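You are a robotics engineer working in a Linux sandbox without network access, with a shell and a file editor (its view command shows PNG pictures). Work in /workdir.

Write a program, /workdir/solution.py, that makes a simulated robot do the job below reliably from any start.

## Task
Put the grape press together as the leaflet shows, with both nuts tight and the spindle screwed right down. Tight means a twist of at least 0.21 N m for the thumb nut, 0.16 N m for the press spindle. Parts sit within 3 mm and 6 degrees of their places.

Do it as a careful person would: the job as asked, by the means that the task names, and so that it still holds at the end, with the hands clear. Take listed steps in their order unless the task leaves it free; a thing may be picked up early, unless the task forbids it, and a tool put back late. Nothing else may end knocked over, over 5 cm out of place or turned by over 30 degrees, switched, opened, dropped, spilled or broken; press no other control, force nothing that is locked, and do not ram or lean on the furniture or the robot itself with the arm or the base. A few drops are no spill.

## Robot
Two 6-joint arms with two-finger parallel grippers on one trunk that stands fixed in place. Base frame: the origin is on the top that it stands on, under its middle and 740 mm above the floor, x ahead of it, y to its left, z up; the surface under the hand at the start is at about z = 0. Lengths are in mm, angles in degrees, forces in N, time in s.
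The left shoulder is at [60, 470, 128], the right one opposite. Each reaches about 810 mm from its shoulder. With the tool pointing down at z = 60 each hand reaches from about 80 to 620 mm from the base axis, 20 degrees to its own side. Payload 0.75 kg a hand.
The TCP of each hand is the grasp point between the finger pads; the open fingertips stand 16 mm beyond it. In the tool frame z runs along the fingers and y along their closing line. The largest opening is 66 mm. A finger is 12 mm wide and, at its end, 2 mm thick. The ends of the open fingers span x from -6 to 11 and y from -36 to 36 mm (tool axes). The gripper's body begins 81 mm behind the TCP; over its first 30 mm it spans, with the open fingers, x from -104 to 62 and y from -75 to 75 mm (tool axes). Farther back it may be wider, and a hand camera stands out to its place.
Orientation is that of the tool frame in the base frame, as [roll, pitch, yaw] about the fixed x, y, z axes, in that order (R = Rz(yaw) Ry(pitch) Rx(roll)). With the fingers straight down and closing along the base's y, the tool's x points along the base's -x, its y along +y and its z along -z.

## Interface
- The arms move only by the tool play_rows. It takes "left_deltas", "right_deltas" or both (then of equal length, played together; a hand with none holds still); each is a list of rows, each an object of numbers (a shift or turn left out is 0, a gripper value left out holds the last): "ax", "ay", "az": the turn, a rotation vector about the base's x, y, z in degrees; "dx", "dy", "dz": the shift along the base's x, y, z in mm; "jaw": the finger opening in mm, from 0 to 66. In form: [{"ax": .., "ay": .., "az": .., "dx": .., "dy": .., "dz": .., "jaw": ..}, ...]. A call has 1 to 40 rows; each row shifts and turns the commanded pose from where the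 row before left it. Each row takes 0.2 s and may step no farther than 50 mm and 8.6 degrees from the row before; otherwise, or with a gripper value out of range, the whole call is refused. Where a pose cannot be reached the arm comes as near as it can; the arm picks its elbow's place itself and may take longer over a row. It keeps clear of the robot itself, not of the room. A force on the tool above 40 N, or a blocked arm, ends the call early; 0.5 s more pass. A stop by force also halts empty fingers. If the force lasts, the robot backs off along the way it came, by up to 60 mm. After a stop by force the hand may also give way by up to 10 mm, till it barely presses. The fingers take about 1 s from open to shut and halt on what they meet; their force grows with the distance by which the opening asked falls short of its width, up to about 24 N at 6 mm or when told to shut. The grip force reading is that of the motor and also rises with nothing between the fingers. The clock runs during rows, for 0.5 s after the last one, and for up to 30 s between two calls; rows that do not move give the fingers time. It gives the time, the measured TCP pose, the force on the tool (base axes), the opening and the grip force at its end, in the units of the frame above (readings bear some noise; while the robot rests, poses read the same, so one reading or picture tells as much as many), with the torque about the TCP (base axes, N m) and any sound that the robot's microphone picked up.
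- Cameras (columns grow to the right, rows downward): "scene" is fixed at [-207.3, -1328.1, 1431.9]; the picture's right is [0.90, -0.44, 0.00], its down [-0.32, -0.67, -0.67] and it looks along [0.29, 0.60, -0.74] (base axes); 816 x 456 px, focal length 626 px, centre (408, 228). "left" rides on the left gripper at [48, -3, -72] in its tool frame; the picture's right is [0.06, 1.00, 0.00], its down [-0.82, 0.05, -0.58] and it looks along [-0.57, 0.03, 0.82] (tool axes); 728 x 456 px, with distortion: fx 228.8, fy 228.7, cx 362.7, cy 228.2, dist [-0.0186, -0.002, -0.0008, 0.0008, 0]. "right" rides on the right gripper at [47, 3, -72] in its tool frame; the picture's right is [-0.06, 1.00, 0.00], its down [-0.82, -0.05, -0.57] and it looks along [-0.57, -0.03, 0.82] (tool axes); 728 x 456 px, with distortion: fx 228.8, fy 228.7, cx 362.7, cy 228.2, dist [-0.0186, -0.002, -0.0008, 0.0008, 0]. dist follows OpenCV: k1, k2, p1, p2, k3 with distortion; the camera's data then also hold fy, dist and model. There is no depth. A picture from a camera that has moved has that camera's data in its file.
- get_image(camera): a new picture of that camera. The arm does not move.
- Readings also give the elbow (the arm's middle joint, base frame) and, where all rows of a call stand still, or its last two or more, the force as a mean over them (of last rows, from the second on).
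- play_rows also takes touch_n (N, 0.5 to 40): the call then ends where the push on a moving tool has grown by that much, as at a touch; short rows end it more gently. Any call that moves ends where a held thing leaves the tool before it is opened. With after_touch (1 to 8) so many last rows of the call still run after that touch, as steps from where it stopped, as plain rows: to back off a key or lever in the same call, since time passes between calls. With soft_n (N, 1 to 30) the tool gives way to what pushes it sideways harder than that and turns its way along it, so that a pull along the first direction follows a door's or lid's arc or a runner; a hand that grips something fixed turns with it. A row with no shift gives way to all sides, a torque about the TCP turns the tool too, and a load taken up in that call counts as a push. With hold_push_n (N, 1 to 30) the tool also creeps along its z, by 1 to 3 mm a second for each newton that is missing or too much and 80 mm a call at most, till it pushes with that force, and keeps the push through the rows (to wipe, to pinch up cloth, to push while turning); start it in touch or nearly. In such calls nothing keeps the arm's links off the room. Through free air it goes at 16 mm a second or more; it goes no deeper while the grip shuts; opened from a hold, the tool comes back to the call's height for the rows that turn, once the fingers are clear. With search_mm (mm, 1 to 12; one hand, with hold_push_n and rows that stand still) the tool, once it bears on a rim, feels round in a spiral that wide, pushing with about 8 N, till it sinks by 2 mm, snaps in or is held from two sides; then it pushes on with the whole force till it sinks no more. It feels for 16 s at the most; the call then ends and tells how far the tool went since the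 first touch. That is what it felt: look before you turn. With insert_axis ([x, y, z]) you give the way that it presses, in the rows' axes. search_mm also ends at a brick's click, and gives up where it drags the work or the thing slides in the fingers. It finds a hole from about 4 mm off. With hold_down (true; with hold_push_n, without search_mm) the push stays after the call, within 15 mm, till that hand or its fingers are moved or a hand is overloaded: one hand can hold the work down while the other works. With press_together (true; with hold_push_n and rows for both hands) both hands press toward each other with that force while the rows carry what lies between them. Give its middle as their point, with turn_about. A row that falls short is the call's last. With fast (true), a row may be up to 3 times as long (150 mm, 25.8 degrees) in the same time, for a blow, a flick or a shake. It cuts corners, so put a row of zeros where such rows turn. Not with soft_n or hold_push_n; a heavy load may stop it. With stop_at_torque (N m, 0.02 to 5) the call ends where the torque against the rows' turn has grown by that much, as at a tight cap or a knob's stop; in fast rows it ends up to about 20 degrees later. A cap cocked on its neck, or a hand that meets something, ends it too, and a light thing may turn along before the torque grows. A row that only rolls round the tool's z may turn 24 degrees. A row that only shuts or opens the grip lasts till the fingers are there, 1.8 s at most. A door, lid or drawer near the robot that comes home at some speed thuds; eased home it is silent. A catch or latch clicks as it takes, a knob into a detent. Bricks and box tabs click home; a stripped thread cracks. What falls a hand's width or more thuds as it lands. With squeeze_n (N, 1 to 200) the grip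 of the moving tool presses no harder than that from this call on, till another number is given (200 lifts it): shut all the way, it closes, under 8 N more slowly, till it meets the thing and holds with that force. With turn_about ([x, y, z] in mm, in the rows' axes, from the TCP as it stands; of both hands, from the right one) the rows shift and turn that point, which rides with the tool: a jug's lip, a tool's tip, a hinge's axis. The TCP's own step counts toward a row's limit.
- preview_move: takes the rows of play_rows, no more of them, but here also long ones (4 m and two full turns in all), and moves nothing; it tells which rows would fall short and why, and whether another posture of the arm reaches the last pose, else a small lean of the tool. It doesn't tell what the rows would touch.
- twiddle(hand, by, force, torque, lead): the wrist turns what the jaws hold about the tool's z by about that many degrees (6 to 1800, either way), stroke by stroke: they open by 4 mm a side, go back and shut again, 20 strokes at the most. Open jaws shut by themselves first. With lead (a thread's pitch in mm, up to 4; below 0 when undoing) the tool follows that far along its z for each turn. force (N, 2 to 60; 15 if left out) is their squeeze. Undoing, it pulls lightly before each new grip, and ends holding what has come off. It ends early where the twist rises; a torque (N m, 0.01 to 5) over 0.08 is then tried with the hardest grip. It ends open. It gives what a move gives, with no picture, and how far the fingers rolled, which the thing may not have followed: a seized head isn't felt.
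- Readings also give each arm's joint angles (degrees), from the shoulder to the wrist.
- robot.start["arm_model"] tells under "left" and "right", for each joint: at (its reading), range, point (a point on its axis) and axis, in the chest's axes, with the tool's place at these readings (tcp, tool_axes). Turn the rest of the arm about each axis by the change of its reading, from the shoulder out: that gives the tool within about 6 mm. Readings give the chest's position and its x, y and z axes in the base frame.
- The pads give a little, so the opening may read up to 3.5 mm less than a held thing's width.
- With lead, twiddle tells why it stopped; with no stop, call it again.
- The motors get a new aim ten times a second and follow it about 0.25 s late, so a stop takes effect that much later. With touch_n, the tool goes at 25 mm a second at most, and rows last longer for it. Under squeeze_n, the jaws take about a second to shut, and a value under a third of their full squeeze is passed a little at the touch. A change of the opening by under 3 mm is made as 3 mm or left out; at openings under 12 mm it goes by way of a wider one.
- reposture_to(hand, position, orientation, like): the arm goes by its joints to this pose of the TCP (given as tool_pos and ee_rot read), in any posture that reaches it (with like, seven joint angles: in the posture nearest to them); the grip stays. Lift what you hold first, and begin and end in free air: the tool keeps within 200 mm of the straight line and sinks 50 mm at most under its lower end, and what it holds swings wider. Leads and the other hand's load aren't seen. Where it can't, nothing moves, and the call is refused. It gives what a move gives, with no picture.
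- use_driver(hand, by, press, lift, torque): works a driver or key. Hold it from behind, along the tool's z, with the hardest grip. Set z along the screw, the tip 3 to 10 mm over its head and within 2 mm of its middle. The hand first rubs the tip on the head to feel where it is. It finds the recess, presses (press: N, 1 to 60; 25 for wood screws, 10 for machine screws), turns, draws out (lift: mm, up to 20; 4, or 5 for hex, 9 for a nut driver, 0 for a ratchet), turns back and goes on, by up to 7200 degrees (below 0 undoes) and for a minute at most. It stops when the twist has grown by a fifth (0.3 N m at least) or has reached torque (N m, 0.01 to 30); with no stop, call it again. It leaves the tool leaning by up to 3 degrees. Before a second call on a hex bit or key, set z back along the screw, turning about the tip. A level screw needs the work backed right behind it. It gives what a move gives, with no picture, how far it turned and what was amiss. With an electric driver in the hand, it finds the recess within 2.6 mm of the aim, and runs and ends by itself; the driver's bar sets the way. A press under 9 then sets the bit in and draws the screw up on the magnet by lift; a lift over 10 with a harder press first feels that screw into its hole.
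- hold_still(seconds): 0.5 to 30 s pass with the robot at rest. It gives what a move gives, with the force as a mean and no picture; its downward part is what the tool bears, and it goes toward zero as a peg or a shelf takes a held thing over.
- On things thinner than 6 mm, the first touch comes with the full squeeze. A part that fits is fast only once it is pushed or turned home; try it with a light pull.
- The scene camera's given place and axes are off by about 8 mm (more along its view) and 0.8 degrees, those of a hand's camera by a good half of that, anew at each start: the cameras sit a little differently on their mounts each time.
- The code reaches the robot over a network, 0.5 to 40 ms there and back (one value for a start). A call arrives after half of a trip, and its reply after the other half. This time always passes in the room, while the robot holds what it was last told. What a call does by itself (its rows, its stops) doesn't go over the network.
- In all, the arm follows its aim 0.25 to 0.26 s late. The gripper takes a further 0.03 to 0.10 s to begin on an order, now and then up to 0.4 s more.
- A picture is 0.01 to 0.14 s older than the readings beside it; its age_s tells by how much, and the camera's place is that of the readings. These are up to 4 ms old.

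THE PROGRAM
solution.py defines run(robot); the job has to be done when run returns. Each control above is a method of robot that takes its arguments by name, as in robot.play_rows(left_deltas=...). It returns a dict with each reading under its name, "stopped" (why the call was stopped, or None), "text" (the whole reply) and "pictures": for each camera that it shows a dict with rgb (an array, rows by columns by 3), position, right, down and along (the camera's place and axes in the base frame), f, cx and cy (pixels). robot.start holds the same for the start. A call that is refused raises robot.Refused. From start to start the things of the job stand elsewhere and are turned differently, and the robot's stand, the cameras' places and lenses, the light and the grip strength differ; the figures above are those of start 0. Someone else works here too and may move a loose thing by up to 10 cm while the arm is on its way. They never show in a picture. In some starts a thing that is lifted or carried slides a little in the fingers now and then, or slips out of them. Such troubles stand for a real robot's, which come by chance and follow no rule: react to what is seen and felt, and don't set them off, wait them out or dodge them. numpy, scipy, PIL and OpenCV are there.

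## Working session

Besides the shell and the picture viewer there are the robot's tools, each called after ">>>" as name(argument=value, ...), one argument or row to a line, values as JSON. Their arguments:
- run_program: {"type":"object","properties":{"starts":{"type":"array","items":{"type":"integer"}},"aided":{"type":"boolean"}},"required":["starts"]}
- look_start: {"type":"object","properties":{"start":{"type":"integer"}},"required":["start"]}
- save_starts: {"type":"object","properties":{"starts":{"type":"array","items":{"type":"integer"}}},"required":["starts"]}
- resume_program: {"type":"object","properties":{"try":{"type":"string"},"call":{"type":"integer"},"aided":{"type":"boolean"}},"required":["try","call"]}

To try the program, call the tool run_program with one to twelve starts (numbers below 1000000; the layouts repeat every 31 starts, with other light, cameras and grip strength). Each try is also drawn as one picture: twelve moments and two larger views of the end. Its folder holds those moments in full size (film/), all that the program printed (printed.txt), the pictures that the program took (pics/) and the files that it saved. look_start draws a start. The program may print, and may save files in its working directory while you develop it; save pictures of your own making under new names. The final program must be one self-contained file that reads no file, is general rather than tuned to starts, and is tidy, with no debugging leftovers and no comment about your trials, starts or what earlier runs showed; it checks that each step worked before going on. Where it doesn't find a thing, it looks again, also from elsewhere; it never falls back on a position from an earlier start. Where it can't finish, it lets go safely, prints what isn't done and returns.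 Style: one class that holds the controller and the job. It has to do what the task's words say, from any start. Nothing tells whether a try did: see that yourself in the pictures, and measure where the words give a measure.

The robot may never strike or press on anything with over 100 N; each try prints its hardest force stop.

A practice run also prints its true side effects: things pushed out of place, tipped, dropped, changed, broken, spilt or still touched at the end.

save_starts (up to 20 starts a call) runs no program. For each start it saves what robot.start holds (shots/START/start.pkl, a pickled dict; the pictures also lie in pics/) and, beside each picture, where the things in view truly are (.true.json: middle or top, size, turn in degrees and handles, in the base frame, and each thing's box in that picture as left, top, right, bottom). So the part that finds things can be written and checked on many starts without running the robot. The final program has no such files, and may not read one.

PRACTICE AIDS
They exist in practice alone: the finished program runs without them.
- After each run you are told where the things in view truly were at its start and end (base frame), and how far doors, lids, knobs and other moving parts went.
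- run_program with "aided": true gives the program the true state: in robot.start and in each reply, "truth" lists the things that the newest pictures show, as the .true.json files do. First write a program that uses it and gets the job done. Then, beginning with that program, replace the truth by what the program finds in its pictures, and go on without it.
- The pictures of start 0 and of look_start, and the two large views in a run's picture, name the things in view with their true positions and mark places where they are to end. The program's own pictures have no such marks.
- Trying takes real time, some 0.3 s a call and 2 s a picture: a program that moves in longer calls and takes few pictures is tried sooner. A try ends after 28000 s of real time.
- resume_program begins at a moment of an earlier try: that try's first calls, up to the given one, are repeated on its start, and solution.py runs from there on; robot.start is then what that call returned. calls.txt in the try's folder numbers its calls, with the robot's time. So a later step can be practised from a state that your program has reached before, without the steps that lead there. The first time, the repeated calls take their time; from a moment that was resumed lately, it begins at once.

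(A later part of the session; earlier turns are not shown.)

View /workdir/tmp/a.png

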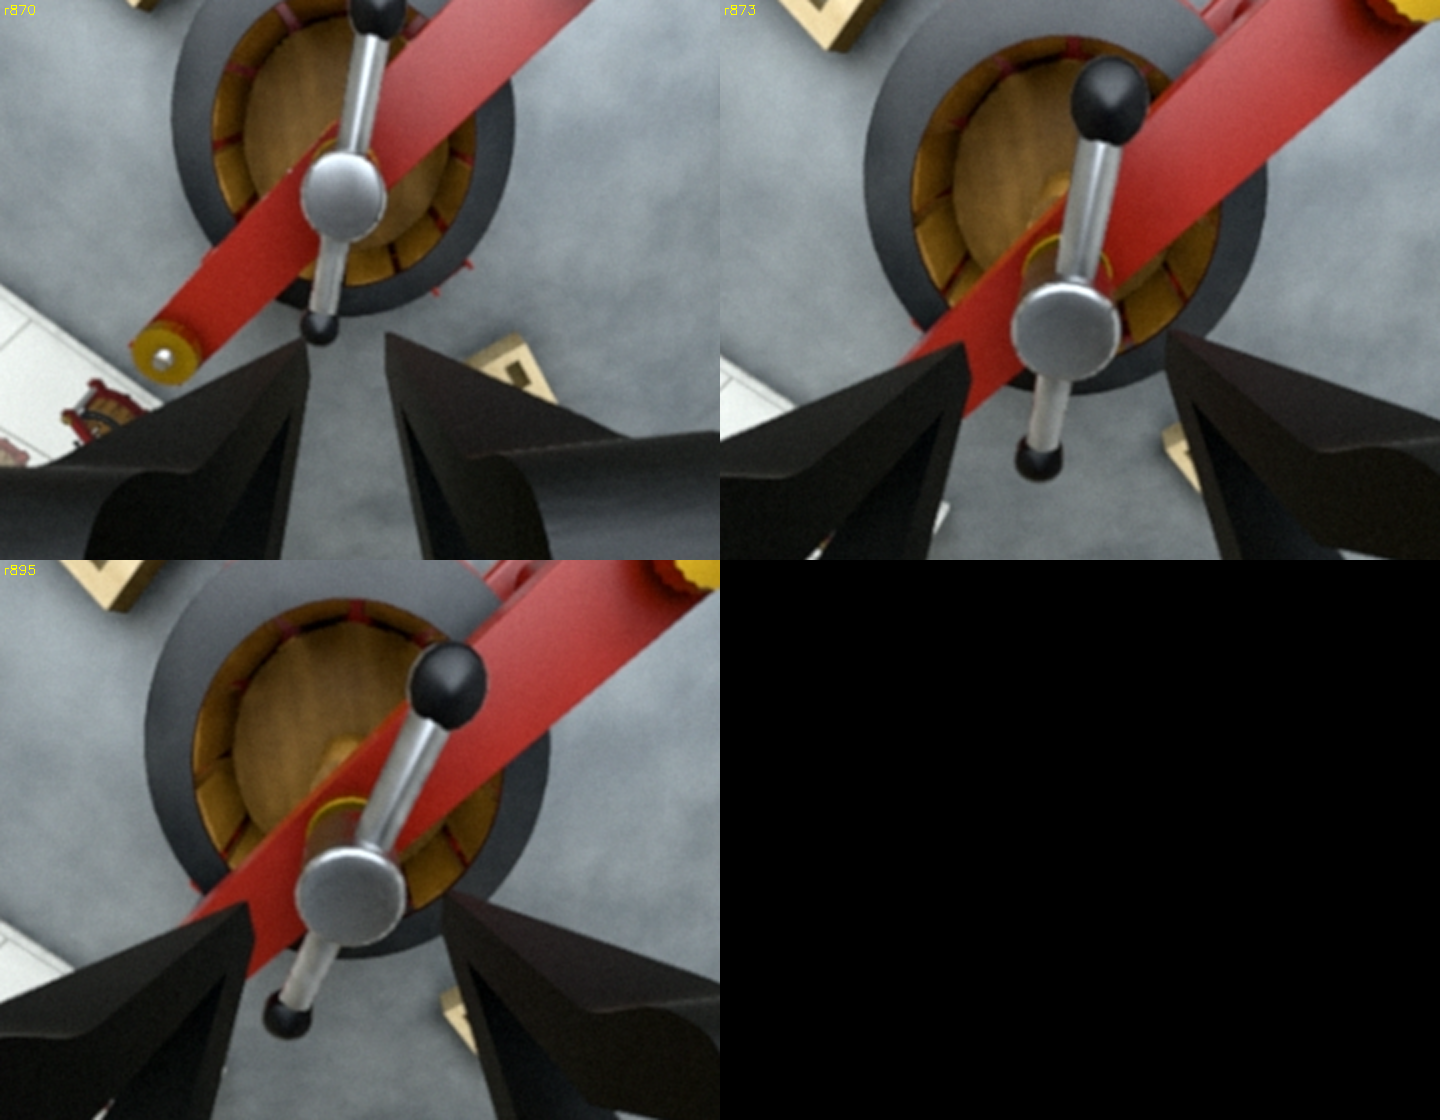

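```bash
cd /workdir/src; wc -l *.py; cat c_parts.py; cat d_see.py
```

```text
   179 a_geo.py
   115 b_shape.py
   108 c_parts.py
   296 d_see.py
   137 e_hand.py
   227 f_move.py
   216 g_look.py
   411 h_handle.py
   134 i_screw.py
   281 j_job.py
     5 s0.py
     7 s1.py
     6 s2.py
    22 s3.py
   110 x_dev.py
    14 x_prev.py
    65 x_survey.py
  2333 total


# ---------------------------------------------------------------- the parts
# Each part's origin is the middle of its underside, as it stands in the press.

FLOOR, RING_TOP, POST_TOP, STUD_TOP, POCKET_RADIUS, POST_RADIUS = 24.0, 38.0, 156.0, 188.0, 70.45, 115.0
PLATE_SEAT, HOOP_SEAT, BEAM_SEAT, NUT_SEAT, SPINDLE_SEAT = 40.5, 100.0, 150.0, 168.0, 127.0
FLAT = (-20, 20)


def pan_shape():
    tangent = np.tan(np.radians(15))
    pocket = np.vstack([line((57.8, -57.8 * tangent, RING_TOP), (57.8, 57.8 * tangent, RING_TOP), 6),
                        line((82.15, -82.15 * tangent, RING_TOP), (82.15, 82.15 * tangent, RING_TOP), 8),
                        moved(shift(POCKET_RADIUS), rectangle(6.4, 14.3, RING_TOP))[::2]])
    rim = np.vstack([circle(95.3, RING_TOP), circle(100.4, RING_TOP)])
    edges = [moved(about(2, 30 * k), pocket) for k in range(12)]
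    edges.append(rim[(np.abs(rim[:, 1]) > 18) & ((np.abs(rim[:, 0]) > 20) | (rim[:, 1] > 0))])
    solids = [drum(83.6, (0, RING_TOP), bore=58.3), drum(100.5, (0, RING_TOP), bore=95.3), drum(100, (0, FLOOR)),
              box((-17.4, 17.4), (-121, -100), (10, RING_TOP))]
    posts = []
    for side in (-1, 1):
        post = shift(side * POST_RADIUS)
        edges += [line((side * 17.4, -101, RING_TOP), (side * 17.4, -121, RING_TOP)),
                  moved(post, rectangle(16, 15.7, RING_TOP - 1.8))]
        solids.append(box((-16, 16), (-15.6, 15.6), (0, RING_TOP - 1.9), post))
        posts += [drum(7.5, (RING_TOP, POST_TOP), post), drum(4, (POST_TOP, STUD_TOP), post)]
    patch = [drum(101, FLAT), box((-131, 131), (-15, 15), FLAT), box((-17, 17), (-121, 0), FLAT)]
    return shape(solids + posts, edges, posts, period=360, patch=("red", RING_TOP, patch))


def turned_shape(steps, tint, bore=None):
    """A stack of drums, each given by its radius and the height of its top."""
    tops = [0] + [top for _, top in steps]
    drums = [drum(radius, (tops[k], top)) for k, (radius, top) in enumerate(steps)]
    edges = [circle(radius, z) for k, (radius, top) in enumerate(steps) for z in (tops[k], top)]
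    edges += [circle(bore, tops[-1])] if bore else []
    return shape(drums, edges, drums, patch=(tint, max(steps)[1], [drum(max(steps)[0], FLAT)]))


def brick_shape(x, y, height, period, tint, more=()):
    return shape([box((-x, x), (-y, y), (0, height))],
                 [rectangle(x, y, height), rectangle(x, y, 0), uprights(x, y, (0, height)), *more],
                 period=period, patch=(tint, height, [box((-x, x), (-y, y), FLAT)]))


def beam_shape():
    beam = brick_shape(131.8, 15.8, 18, 180, "red", [circle(14, 28), circle(6.2, 28)]
                       + [circle(4.5, 18, side * POST_RADIUS) for side in (-1, 1)]
                       + [line((-70, y, z), (70, y, z)) for y, z in product((-15.8, 15.8), (0, 18))])
    beam.drums = [drum(14, (18, 28))]
    beam.solids += beam.drums
    return beam


def stud_shape():
    """A stud with the beam's end round it, in the pan's frame."""
    stud, faces = drum(4, (NUT_SEAT, STUD_TOP - 1), shift(POST_RADIUS)), (BEAM_SEAT, NUT_SEAT)
    edges = [line((85, y, z), (131.3, y, z), 2) for y, z in product((-15.3, 15.3), faces)]
    edges += [line((131.3, -15.3, z), (131.3, 15.3, z), 2) for z in faces] + 2 * [circle(3, STUD_TOP, POST_RADIUS)]
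    return shape([box((0, 131.3), (-15.3, 15.3), faces), stud], edges, 2 * [stud])


def spindle_shape():
    bar = shift(z=BAR_HEIGHT) @ about(0, 90)
    drums = [drum(4.7, (1, 21)), drum(5.7, (23, 51)), drum(13.2, (51, 79.5)), drum(4.35, (-41, 41), bar)]
    knobs = [drum(5, (side * 43, side * 53), bar) for side in (-1, 1)]
    return shape(drums + knobs, 2 * [circle(13.2, 51), circle(13.2, 79.5), circle(3.4, 0)], drums,
                 2 * [((0, side * 48, BAR_HEIGHT), 8) for side in (-1, 1)], 180)


def at_rest(own, rest, period, patch):
    """A shape as it lies on the table; rest is its pose there."""
    lying = joined([(own, rest)])
    lying.period, lying.patch, lying.rest = period, patch, rest
    return lying


BAR_HEIGHT = 70.0
PAN, BEAM, STUD, SPINDLE = pan_shape(), beam_shape(), stud_shape(), spindle_shape()
DRAIN = turned_shape([(56.5, 12), (8.4, 33.3)], "warm")
PLATE = turned_shape([(62.5, 12), (16.9, 82), (12, 85)], "warm")
NUT = turned_shape([(8, 4), (15, 14)], "warm", 4.1)
BEAM.holes, NUT.holes = np.array([(-POST_RADIUS, 0, 0), (POST_RADIUS, 0, 0)]), np.zeros((1, 3))
HOOP = shape([drum(84, (0, 18), bore=80), drum(84, (14, 18), bore=65.2)], [circle(84, 18), circle(65.2, 18), circle(84, 0)],
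             period=30, patch=("dark", 18, [drum(84, FLAT, bore=65)]))
STAVE = shape([box((-14, 14), (-6, 6), (2.3, 87.7)), box((-12.55, 12.55), (-4.55, 4.55), (0, 90))],
              [rectangle(12.55, 4.55, 90), rectangle(14, 6, 87.7), rectangle(14, 6, 2.3), uprights(14, 6, (2.3, 87.7))],
              period=180)
RACK = brick_shape(72, 45, 25.5, 180, "warm")
SLOTS = [shift(x, y, 6) for x, y in product((-46, 0, 46), (-27, 27))]
POCKETS = [about(2, 30 * k) @ shift(POCKET_RADIUS, 0, FLOOR) @ about(2, 90) for k in range(12)]
FULL_RACK = at_rest(joined([(RACK, np.eye(4))] + [(STAVE, slot) for slot in SLOTS]), np.eye(4), 180, RACK.patch)
BLOCK = brick_shape(29.7, 29.7, 59.5, 90, "warm", [circle(7.2, 59.5)])
SPINDLE_REST = shift(z=13.2) @ about(1, 90) @ shift(z=-BAR_HEIGHT)
LYING_SPINDLE = at_rest(SPINDLE, SPINDLE_REST, 360, ("dark", 13, [drum(7.5, FLAT, shift(0, y)) for y in (-48, 48)]))
LYING_STAVES = [at_rest(STAVE, shift(z=z) @ about(2, yaw) @ about(axis, 90) @ shift(z=-45), 180,
                        ("warm", 2 * z, [box((-45, 45), (-y, y), FLAT)])) for axis, yaw, y, z in ((0, 90, 14, 6), (1, 0, 6, 14))]
SHEET = shift(z=1) @ about(1, -60) @ shift(150.5)
LEAFLET = shape([box((-150, 150), (-211, 211), (-20, 0), SHEET)], [moved(SHEET, rectangle(150.5, 211.5, 0))], period=50,
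                patch=("pale", 12, [box((7, 40), (-211, 211), FLAT)]))


def finger_shape(gap):
    """The outlines of the fingertips, in the tool frame."""
    outlines = (((-0.4, 0, 16), (9.1, 0, 16)), ((9.1, 2.3, 16), (14.6, 12, -9.1)), ((-0.4, 0, 16), (-17.2, 4.8, -28.5)))
    return shape([], [line(*(np.add(ends, (0, gap / 2 - 0.1, 0)) * (1, side, 1)), 1.5)
                      for ends in outlines for side in (-1, 1)])


# ---------------------------------------------------------------- pictures

def finger_shadow(gap):
    """Sets of points in the tool frame whose hulls cover the fingers and their carriages in the hand camera's picture."""
    blade = [(9.5, -1, 18), (-8, -1, 18), (9.5, 4, 18), (16, 14, -9), (23, 25, -33), (-30, 2, -45), (-30, 5, -80), (0, 7, -66)]
    carriage = [(27, 12, -42), (27, 200, -42), (-20, 200, -80), (-30, 5, -80)]
    return [np.add(points, (0, gap / 2, 0)) * (1, side, 1) for points in (blade, carriage) for side in (-1, 1)]


def make_view(picture, camera, tool, gap):
    view = Record(pose=camera, eye=camera[:3, 3], image=cv2.GaussianBlur(picture["rgb"].astype(np.float32), (0, 0), 0.6),
                  focal=np.array([picture["f"], picture.get("fy", picture["f"])]),
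                  centre=np.array([picture["cx"], picture["cy"]]), lens=picture.get("dist", np.zeros(5)))
    cover = np.zeros(view.image.shape[:2], np.uint8)
    for finger in finger_shadow(gap):
        local = carry(inverse(camera) @ tool, finger)
        pixels = local[:, :2] / np.maximum(local[:, 2:], 2) * view.focal + view.centre
        cv2.fillConvexPoly(cover, cv2.convexHull(pixels.astype(np.int32)), 1)
    cover[[0, -1]] = cover[:, [0, -1]] = 1
    view.free = cv2.dilate(cover, np.ones((5, 5), np.uint8)) == 0
    return view


def project(view, points):
    local = (points - view.eye) @ view.pose[:3, :3]
    x, y = np.clip(np.moveaxis(local[..., :2] / np.maximum(local[..., 2:], 1e-3), -1, 0), -2.4, 2.4)
    k1, k2, p1, p2 = view.lens[:4]
    square = x * x + y * y
    radial = 1 + k1 * square + k2 * square ** 2
    return view.centre + view.focal * np.stack([x * radial + 2 * p1 * x * y + p2 * (square + 2 * x * x),
                                                y * radial + 2 * p2 * x * y + p1 * (square + 2 * y * y)], -1)


def sample(image, pixels, smooth=cv2.INTER_LINEAR):
    return cv2.remap(image, pixels.astype(np.float32), None, smooth, borderMode=cv2.BORDER_REPLICATE)


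def cell(view, pixels):
    """The row and column of each pixel, or of the nearest one in the picture."""
    return tuple(np.moveaxis(np.clip(pixels[..., ::-1].round(), 0, np.array(view.free.shape) - 1).astype(int), -1, 0))


def in_sight(view, pixels):
    return view.free[cell(view, pixels)]


def seek_edges(view, edges, radius):
    """Looks across each edge for a step in colour; gives its pixel, the direction of search and the step's sign (0: none)."""
    pixels = project(view, edges[:, :3])
    along = project(view, edges[:, :3] + 0.2 * edges[:, 3:]) - pixels
    along /= length(along)[:, None] + 1e-9
    across = along[:, ::-1] * (-1, 1)
    steps = np.arange(-radius - 1, radius + 1.1, 0.5)
    track = pixels[:, None] + steps[:, None] * across[:, None]
    colour = sum(sample(view.image, track + k * along[:, None], cv2.INTER_CUBIC) for k in (-1, 0, 1)) / 3
    change = colour[:, 2:] - colour[:, :-2]
    slope = length(change)
    before, middle, after = slope[:, :-2], slope[:, 1:-1], slope[:, 2:]
    strength = middle / np.sqrt(colour[:, 2:-2].mean(2).clip(0) / 100 + 0.2)
    appeal = np.sqrt(strength) * ((middle >= before) & (middle > after)) * np.exp(-(steps[2:-2] / radius) ** 2)
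    best = np.arange(len(edges)), appeal.argmax(1)
    curve = np.minimum(before - 2 * middle + after, -1e-6)[best]
    found = pixels + (steps[2:-2][best[1]] + np.clip(0.25 * (before - after)[best] / curve, -0.5, 0.5))[:, None] * across
    real = (appeal[best] > 0) & (strength[best] > 4) & in_sight(view, found)
    return found, across, real * np.sign(change[:, 1:-1][best].sum(1))


def fit(view, own, guess, spread, others=(), start=None, radii=(7, 5, 3.5, 2.5, 2)):
    """Lays a shape's edges on the picture. spread is the doubt in the guess, as a twist in the shape's frame."""
    pose, stiffness = guess if start is None else start, np.diag(1 / np.square(spread))
    nudges = np.array([frame(step[:3], step[3:]) for step in np.eye(7, 6, -1) * 0.01])
    for radius in radii:
        if radius in (radii[0], radii[-2]):
            whole = visible_edges(own, carry(inverse(pose), view.eye))
            edges = whole[in_sight(view, project(view, carry(pose, whole[:, :3])))]
            if len(edges) and len(others):
                edges = edges[~hidden(view.eye, carry(pose, edges[:, :3]), others)]
            if len(edges) < 10:
                return NO_FIT
        found, across, sign = seek_edges(view, moved(pose, edges), radius)
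        scale = max(0.45, radius / 5)
        for _ in range(3):
            misses = ((project(view, carry(pose @ nudges, edges[:, :3])) - found) * across).sum(-1)
            miss, slopes = misses[0], (misses[1:] - misses[0]) / 0.01
            weights = np.abs(sign) / (scale ** 2 + miss ** 2) * min(0.2, 20 / len(edges))
            weighted = slopes * weights
            weighted -= np.outer(weighted @ sign, weights * sign) / (weights.sum() + 11)   # blur may swell what is bright
            information = weighted @ slopes.T
            step = -np.linalg.solve(information + stiffness, weighted @ miss + stiffness @ twist(inverse(guess) @ pose))
            pose = pose @ frame(step[:3], step[3:])
    return Record(pose=pose, match=np.mean(np.abs(sign) * np.exp(-(miss / 0.8) ** 2)), share=len(edges) / len(whole),
                  information=information, frame=pose, doubt=np.linalg.inv(information + stiffness))


NO_FIT = Record(pose=None, match=0.0, share=0.0)
LOOSE = (40, 40, 30, 6, 6, 10)
PLAN_STEP = 3.0
PLAN = np.stack(np.meshgrid(np.arange(-110, 780, PLAN_STEP), np.arange(-780, 790, PLAN_STEP), indexing="ij"), -1)


def covered(view, solids):
    """The pixels in which the solids show."""
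    cover = np.zeros(view.free.shape, np.uint8)
    for pose, half, bore in solids:
        rim = circle(1, 1)[:, :3] if bore is not None else np.array(list(product((-1, 1), (-1, 1), (1,))))
        corners = np.vstack([rim, -rim]) * (half + 2)
        points = carry(pose, (corners + np.linspace(0, 1, 5)[:, None, None, None] * (corners[:, None] - corners)).reshape(-1, 3))
        points = points[(points - view.eye) @ view.pose[:3, 2] > 0.35 * length(points - view.eye)]
        if len(points):
            cv2.fillConvexPoly(cover, cv2.convexHull(project(view, points).astype(np.int32)), 1)
    return cover > 0


def grain(image):
    """The slope of a picture as complex numbers of doubled angle, so that an edge reads alike from both sides."""
    slope = np.atleast_3d(cv2.Sobel(image, -1, 1, 0) + 1j * cv2.Sobel(image, -1, 0, 1)) / 8
    return (slope ** 2).sum(2)


def plan_view(view, height, others):
    """The picture laid on a level plane: each spot's tints and grain, and whether it is seen."""
    pixels = project(view, np.dstack([PLAN, np.full(PLAN.shape[:2], height)]))
    seen = in_sight(view, pixels) & (length(PLAN - view.eye[:2]) < 1.7 * (view.eye[2] - height))
    if seen.sum() < 200:
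        return None
    rows, columns = (np.flatnonzero(seen.any(axis)) for axis in (1, 0))
    window = slice(rows[0], rows[-1] + 1), slice(columns[0], columns[-1] + 1)
    pixels, seen = pixels[window], seen[window]
    colour = sample(view.image, pixels) + 4
    tints = colour[seen] / colour[seen].mean(1, keepdims=True)
    colour /= np.median(tints[np.ptp(tints, axis=1) <= np.median(np.ptp(tints, axis=1))], axis=0)
    red, green, blue = np.moveaxis(colour, -1, 0)
    reddish = np.clip((1 - green / red - 0.42) / 0.12, 0, 1)
    coloured = np.clip((1 - blue / red - 0.11) / 0.1, 0, 1)
    ground = cv2.morphologyEx(cv2.blur(red * seen, (3, 3)), cv2.MORPH_CLOSE, np.ones((17, 17), np.uint8)) + 1
    slope = grain(np.log(colour))
    return dict(spots=PLAN[window], seen=seen * (1 - sample(covered(view, others).astype(np.float32), pixels)),
                red=reddish, warm=coloured * (1 - reddish), coloured=coloured, grain=slope / (np.abs(slope) + 0.003),
                dark=np.clip((1 - red / ground - 0.12) / 0.4, 0, 1) * (1 - coloured),
                pale=np.clip((red / np.median(red[seen]) - 1.15) / 0.2, 0, 1) * (1 - coloured))


def likely_places(view, own, count, others=()):
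    """Poses on the table at which the shape's patch of colour and its outline best match the picture."""
    tint, height, patch = own.patch
    plan = plan_view(view, height, others)
    if plan is None:
        return []

    def mean(layer, weights, total=None):
        weights = (weights / (total or weights.sum())).astype(np.float32)
        return cv2.filter2D((layer * plan["seen"]).astype(np.float32), -1, weights, borderType=cv2.BORDER_CONSTANT)

    reach = int(max(length(pose[:2, 3]) + length(half[:2]) for pose, half, _ in patch) / PLAN_STEP) + 8
    grid = np.mgrid[-reach:reach + 1, -reach:reach + 1, 0:1].reshape(3, -1).T * PLAN_STEP
    yaws = np.arange(-own.period / 2, own.period / 2, 180 / reach) if own.period else [0.0]
    scores = []
    for yaw in yaws:
        figure, body = (gaps(carry(shift(z=z) @ about(2, -yaw), grid), solids).reshape(2 * reach + 1, -1)
                        for z, solids in ((0, patch), (height - 2, own.solids)))
        inner, outer, rim = figure < -1, (figure > 3) & (figure < 13), grain(np.clip(0.5 - body / PLAN_STEP, 0, 1))
        seen = mean(1, inner)
        score = mean(plan[tint], inner) - 0.5 * mean(plan[tint if tint in ("dark", "pale") else "coloured"], outer)
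        score += sum(mean(part(plan["grain"]), part(rim), np.abs(rim).sum()) for part in (np.real, np.imag))
        scores.append(score / np.maximum(seen, 0.8) * (seen > 0.4) * (mean(plan[tint], inner) > 0.3))
    scores, places = np.array(scores), []
    while len(places) < count and scores.max() > 0.7:
        turn, row, column = np.unravel_index(scores.argmax(), scores.shape)
        spot = plan["spots"][row, column]
        place = shift(*spot) @ about(2, yaws[turn])
        places += [place] * fits_in(own, place, others)
        alike = np.abs(wrapped(np.subtract(yaws, yaws[turn]), own.period or 360)) < 40
        scores[alike[:, None, None] & (length(plan["spots"] - spot) < 20)] = 0
    return places


def left_edge(views):
    """The y of the table's left edge, the longest line along x out there; 0 if none shows."""
    lines, seen = np.zeros((2, PLAN.shape[1]))
    for plan in filter(None, (plan_view(view, 0, ROBOT) for view in views)):
        first = np.searchsorted(PLAN[0, :, 1], plan["spots"][0, 0, 1])
        columns, plain = slice(first, first + plan["seen"].shape[1]), 1 - cv2.dilate(plan["red"], np.ones((7, 7)))
        lines[columns] += (plan["grain"].real * plan["seen"] * plain).sum(0)
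        seen[columns] += plan["seen"].sum(0)
    shares = lines / (seen + 30) * (PLAN[0, :, 1] > 500)
    return PLAN[0, shares.argmax(), 1] * (shares.max() > 0.2)


def edge_distances(view, known):
    """For each of eight directions, each pixel's distance from an edge that the known shape does not explain."""
    image, explained = cv2.GaussianBlur(view.image, (0, 0), 0.8), np.zeros(view.free.shape, np.uint8)
    for pixel in project(view, visible_edges(known, view.eye)[:, :3]):
        cv2.circle(explained, pixel.round().astype(int).tolist(), 2, 1, -1)
    edges, angle = (cv2.Canny(image.astype(np.uint8), 16, 32) > 0) & view.free & (explained == 0), np.angle(grain(image))
    return np.array([cv2.distanceTransform(1 - np.uint8(edges & (np.cos(angle - way * np.pi / 4) > 0.8)), cv2.DIST_L2, 3)
                     for way in range(8)])


def fallen(own, last, solids, random, count=40000):
    """Poses in which a shape may have come down from its last one: straight below, or any way up on what is around."""
    body = random.choice(skin(own.solids)[:, :3], 60)
    grid = np.mgrid[-270:270:3, -270:270:3, 0:1].reshape(3, -1).T + last[:3, 3] * (1, 1, 0)
    skyline = np.zeros(len(grid))
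    for pose, half, bore in solids:
        under = gaps(grid + (0, 0, pose[2, 3]), [(pose, half, bore)]) < -2
        skyline = np.maximum(skyline, under * (pose[2, 3] + np.abs(pose[2, :3]) @ half))
    poses = np.tile(np.eye(4), (count, 1, 1))
    poses[:, :3, :3] = Rotation.from_quat(random.normal(size=(count, 4))).as_matrix()
    poses[:, :2, 3] = last[:2, 3] + random.normal(size=(count, 2)) * 55 - carry(poses, body).mean(1)[:, :2]
    points = carry(poses, body)
    cells = np.clip((points[..., :2] - grid[0, :2]) / 3 + 0.5, 0, 179).astype(int) @ (180, 1)
    poses[:, 2, 3] = (skyline[cells] - points[..., 2]).max(1)
    return np.vstack([poses, [shift(z=-drop) @ last for drop in range(0, 150, 2)]])


def climb(views, edges, poses, random, freedom=(1, 1, 1, 1.4, 1.4, 1.4)):
    """Shifts the best of many poses till these edges meet those of the views; gives a few that differ."""
    centre = shift(*edges[:, :3].mean(0))

    def scores(trials, blur):
        total = 0
        for view in views:
            pixels = project(view, carry(trials, edges[:, :3]))
            x, y = np.moveaxis(project(view, carry(trials, edges[:, :3] + edges[:, 3:])) - pixels, -1, 0)
            way = np.round(np.arctan2(x, -y) * 8 / np.pi).astype(int) % 8
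            total += np.exp(-view.distances[(way, *cell(view, pixels))] / blur).mean(-1)
        return total

    for count, blur in ((500, 9), (300, 7), (200, 5), (140, 4), (100, 3), (80, 2.5), (60, 2), (60, 1.5)):
        poses = poses[np.argsort(-scores(poses, blur))[:count]]
        steps = [frame(step[:3], step[3:]) for step in random.normal(size=(24, 6)) * freedom * np.linspace(0, 0.8 * blur, 24)[:, None]]
        trials = poses[:, None] @ centre @ steps @ inverse(centre)
        poses = trials[np.arange(count), scores(trials, blur).argmax(1)]
    chosen = []
    for pose in poses[np.argsort(-scores(poses, blur))]:
        if all(length((pose @ centre - other @ centre)[:3, 3]) > 8 for other in chosen):
            chosen.append(pose)
    return chosen[:6]


def best_fit(view, own, guess, spread, tries, others=(), pivot=np.eye(4), enough=0.72):
    """Fits from the guess and from poses scattered round it; gives the best match.

    spread is a twist in the frame pivot, which is given in the shape's frame."""
    own, guess = joined([(own, inverse(pivot))]), guess @ pivot
    random, best = np.random.default_rng(0), NO_FIT
    for attempt in range(tries):
        offset = random.normal(size=6) * np.minimum(spread, (5, 5, 5, 3, 3, 3)) * min(attempt / 3, 1)
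        result = fit(view, own, guess, spread, others, start=guess @ frame(offset[:3], offset[3:]))
        best = max(best, result, key=merit)
        if best.match > enough:
            break
    if best is not NO_FIT:
        best.pose = best.pose @ inverse(pivot)
    return best


def merit(result):
    return result.match * min(result.share / 0.5, 1)


def doubt_at(pose, result):
    """The covariance of a fit, as that of a twist in the frame of this pose."""
    relative = inverse(pose) @ result.frame
    levers = np.array([twist(relative @ frame(step[:3], step[3:]) @ inverse(relative)) for step in 0.01 * np.eye(6)]) / 0.01
    return levers.T @ result.doubt @ levers + np.diag(np.square([0.1] * 3 + [0.05] * 3))


def fused(part, base, part_again, base_again, eye):
    """The poses of a part and its base from one view, bettered by how the two stand to each other in a second view.

    The second view is from the eye, and farther off: it tells little about the part's turn and distance."""
    news = twist(inverse(part.pose) @ base.pose @ inverse(base_again.pose) @ part_again.pose)
    doubts = [doubt_at(part.pose, part), doubt_at(part.pose, base)]
    ray = np.r_[carry(inverse(part_again.pose), eye), 0, 0, 0] / 40
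    vague = np.outer(ray, ray) + np.diag(np.square([0.4] * 3 + [4] * 3))
    weighed = np.linalg.solve(sum(doubts) + doubt_at(part_again.pose, part_again) + doubt_at(part_again.pose, base_again) + vague, news)
    own, other = (part.pose @ frame(step[:3], step[3:]) for step in (doubts[0] @ weighed, -doubts[1] @ weighed))
    return own, other @ inverse(part.pose) @ base.pose


def right_way_round(views, pan):
    """The pan's ring looks alike after each twelfth of a turn; this gives the turn that also suits its posts and spout."""
    results = [[fit(view, PAN, pan @ about(2, turn), (3, 3, 3, 1, 1, 1), radii=(4, 2.5, 2)) for turn in range(0, 360, 30)]
               for view in views]
    return 30 * np.sum([[(result.match - 0.45) * result.share for result in row] for row in results], axis=0).argmax()


def sighting(view, result):
    """A fit as the thing's pose in the camera frame, with the matrix that weighs a miss of it."""
    seen = inverse(view.pose) @ result.pose
    wobble = np.array([twist(inverse(seen) @ frame(w[:3], w[3:]) @ seen) for w in np.diag([0.5] * 3 + [0.1] * 3)])
    doubt = np.linalg.inv(result.information + 1e-4 * np.eye(6)) + wobble.T @ wobble
    return seen, np.linalg.cholesky(np.linalg.inv(doubt)).T
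```

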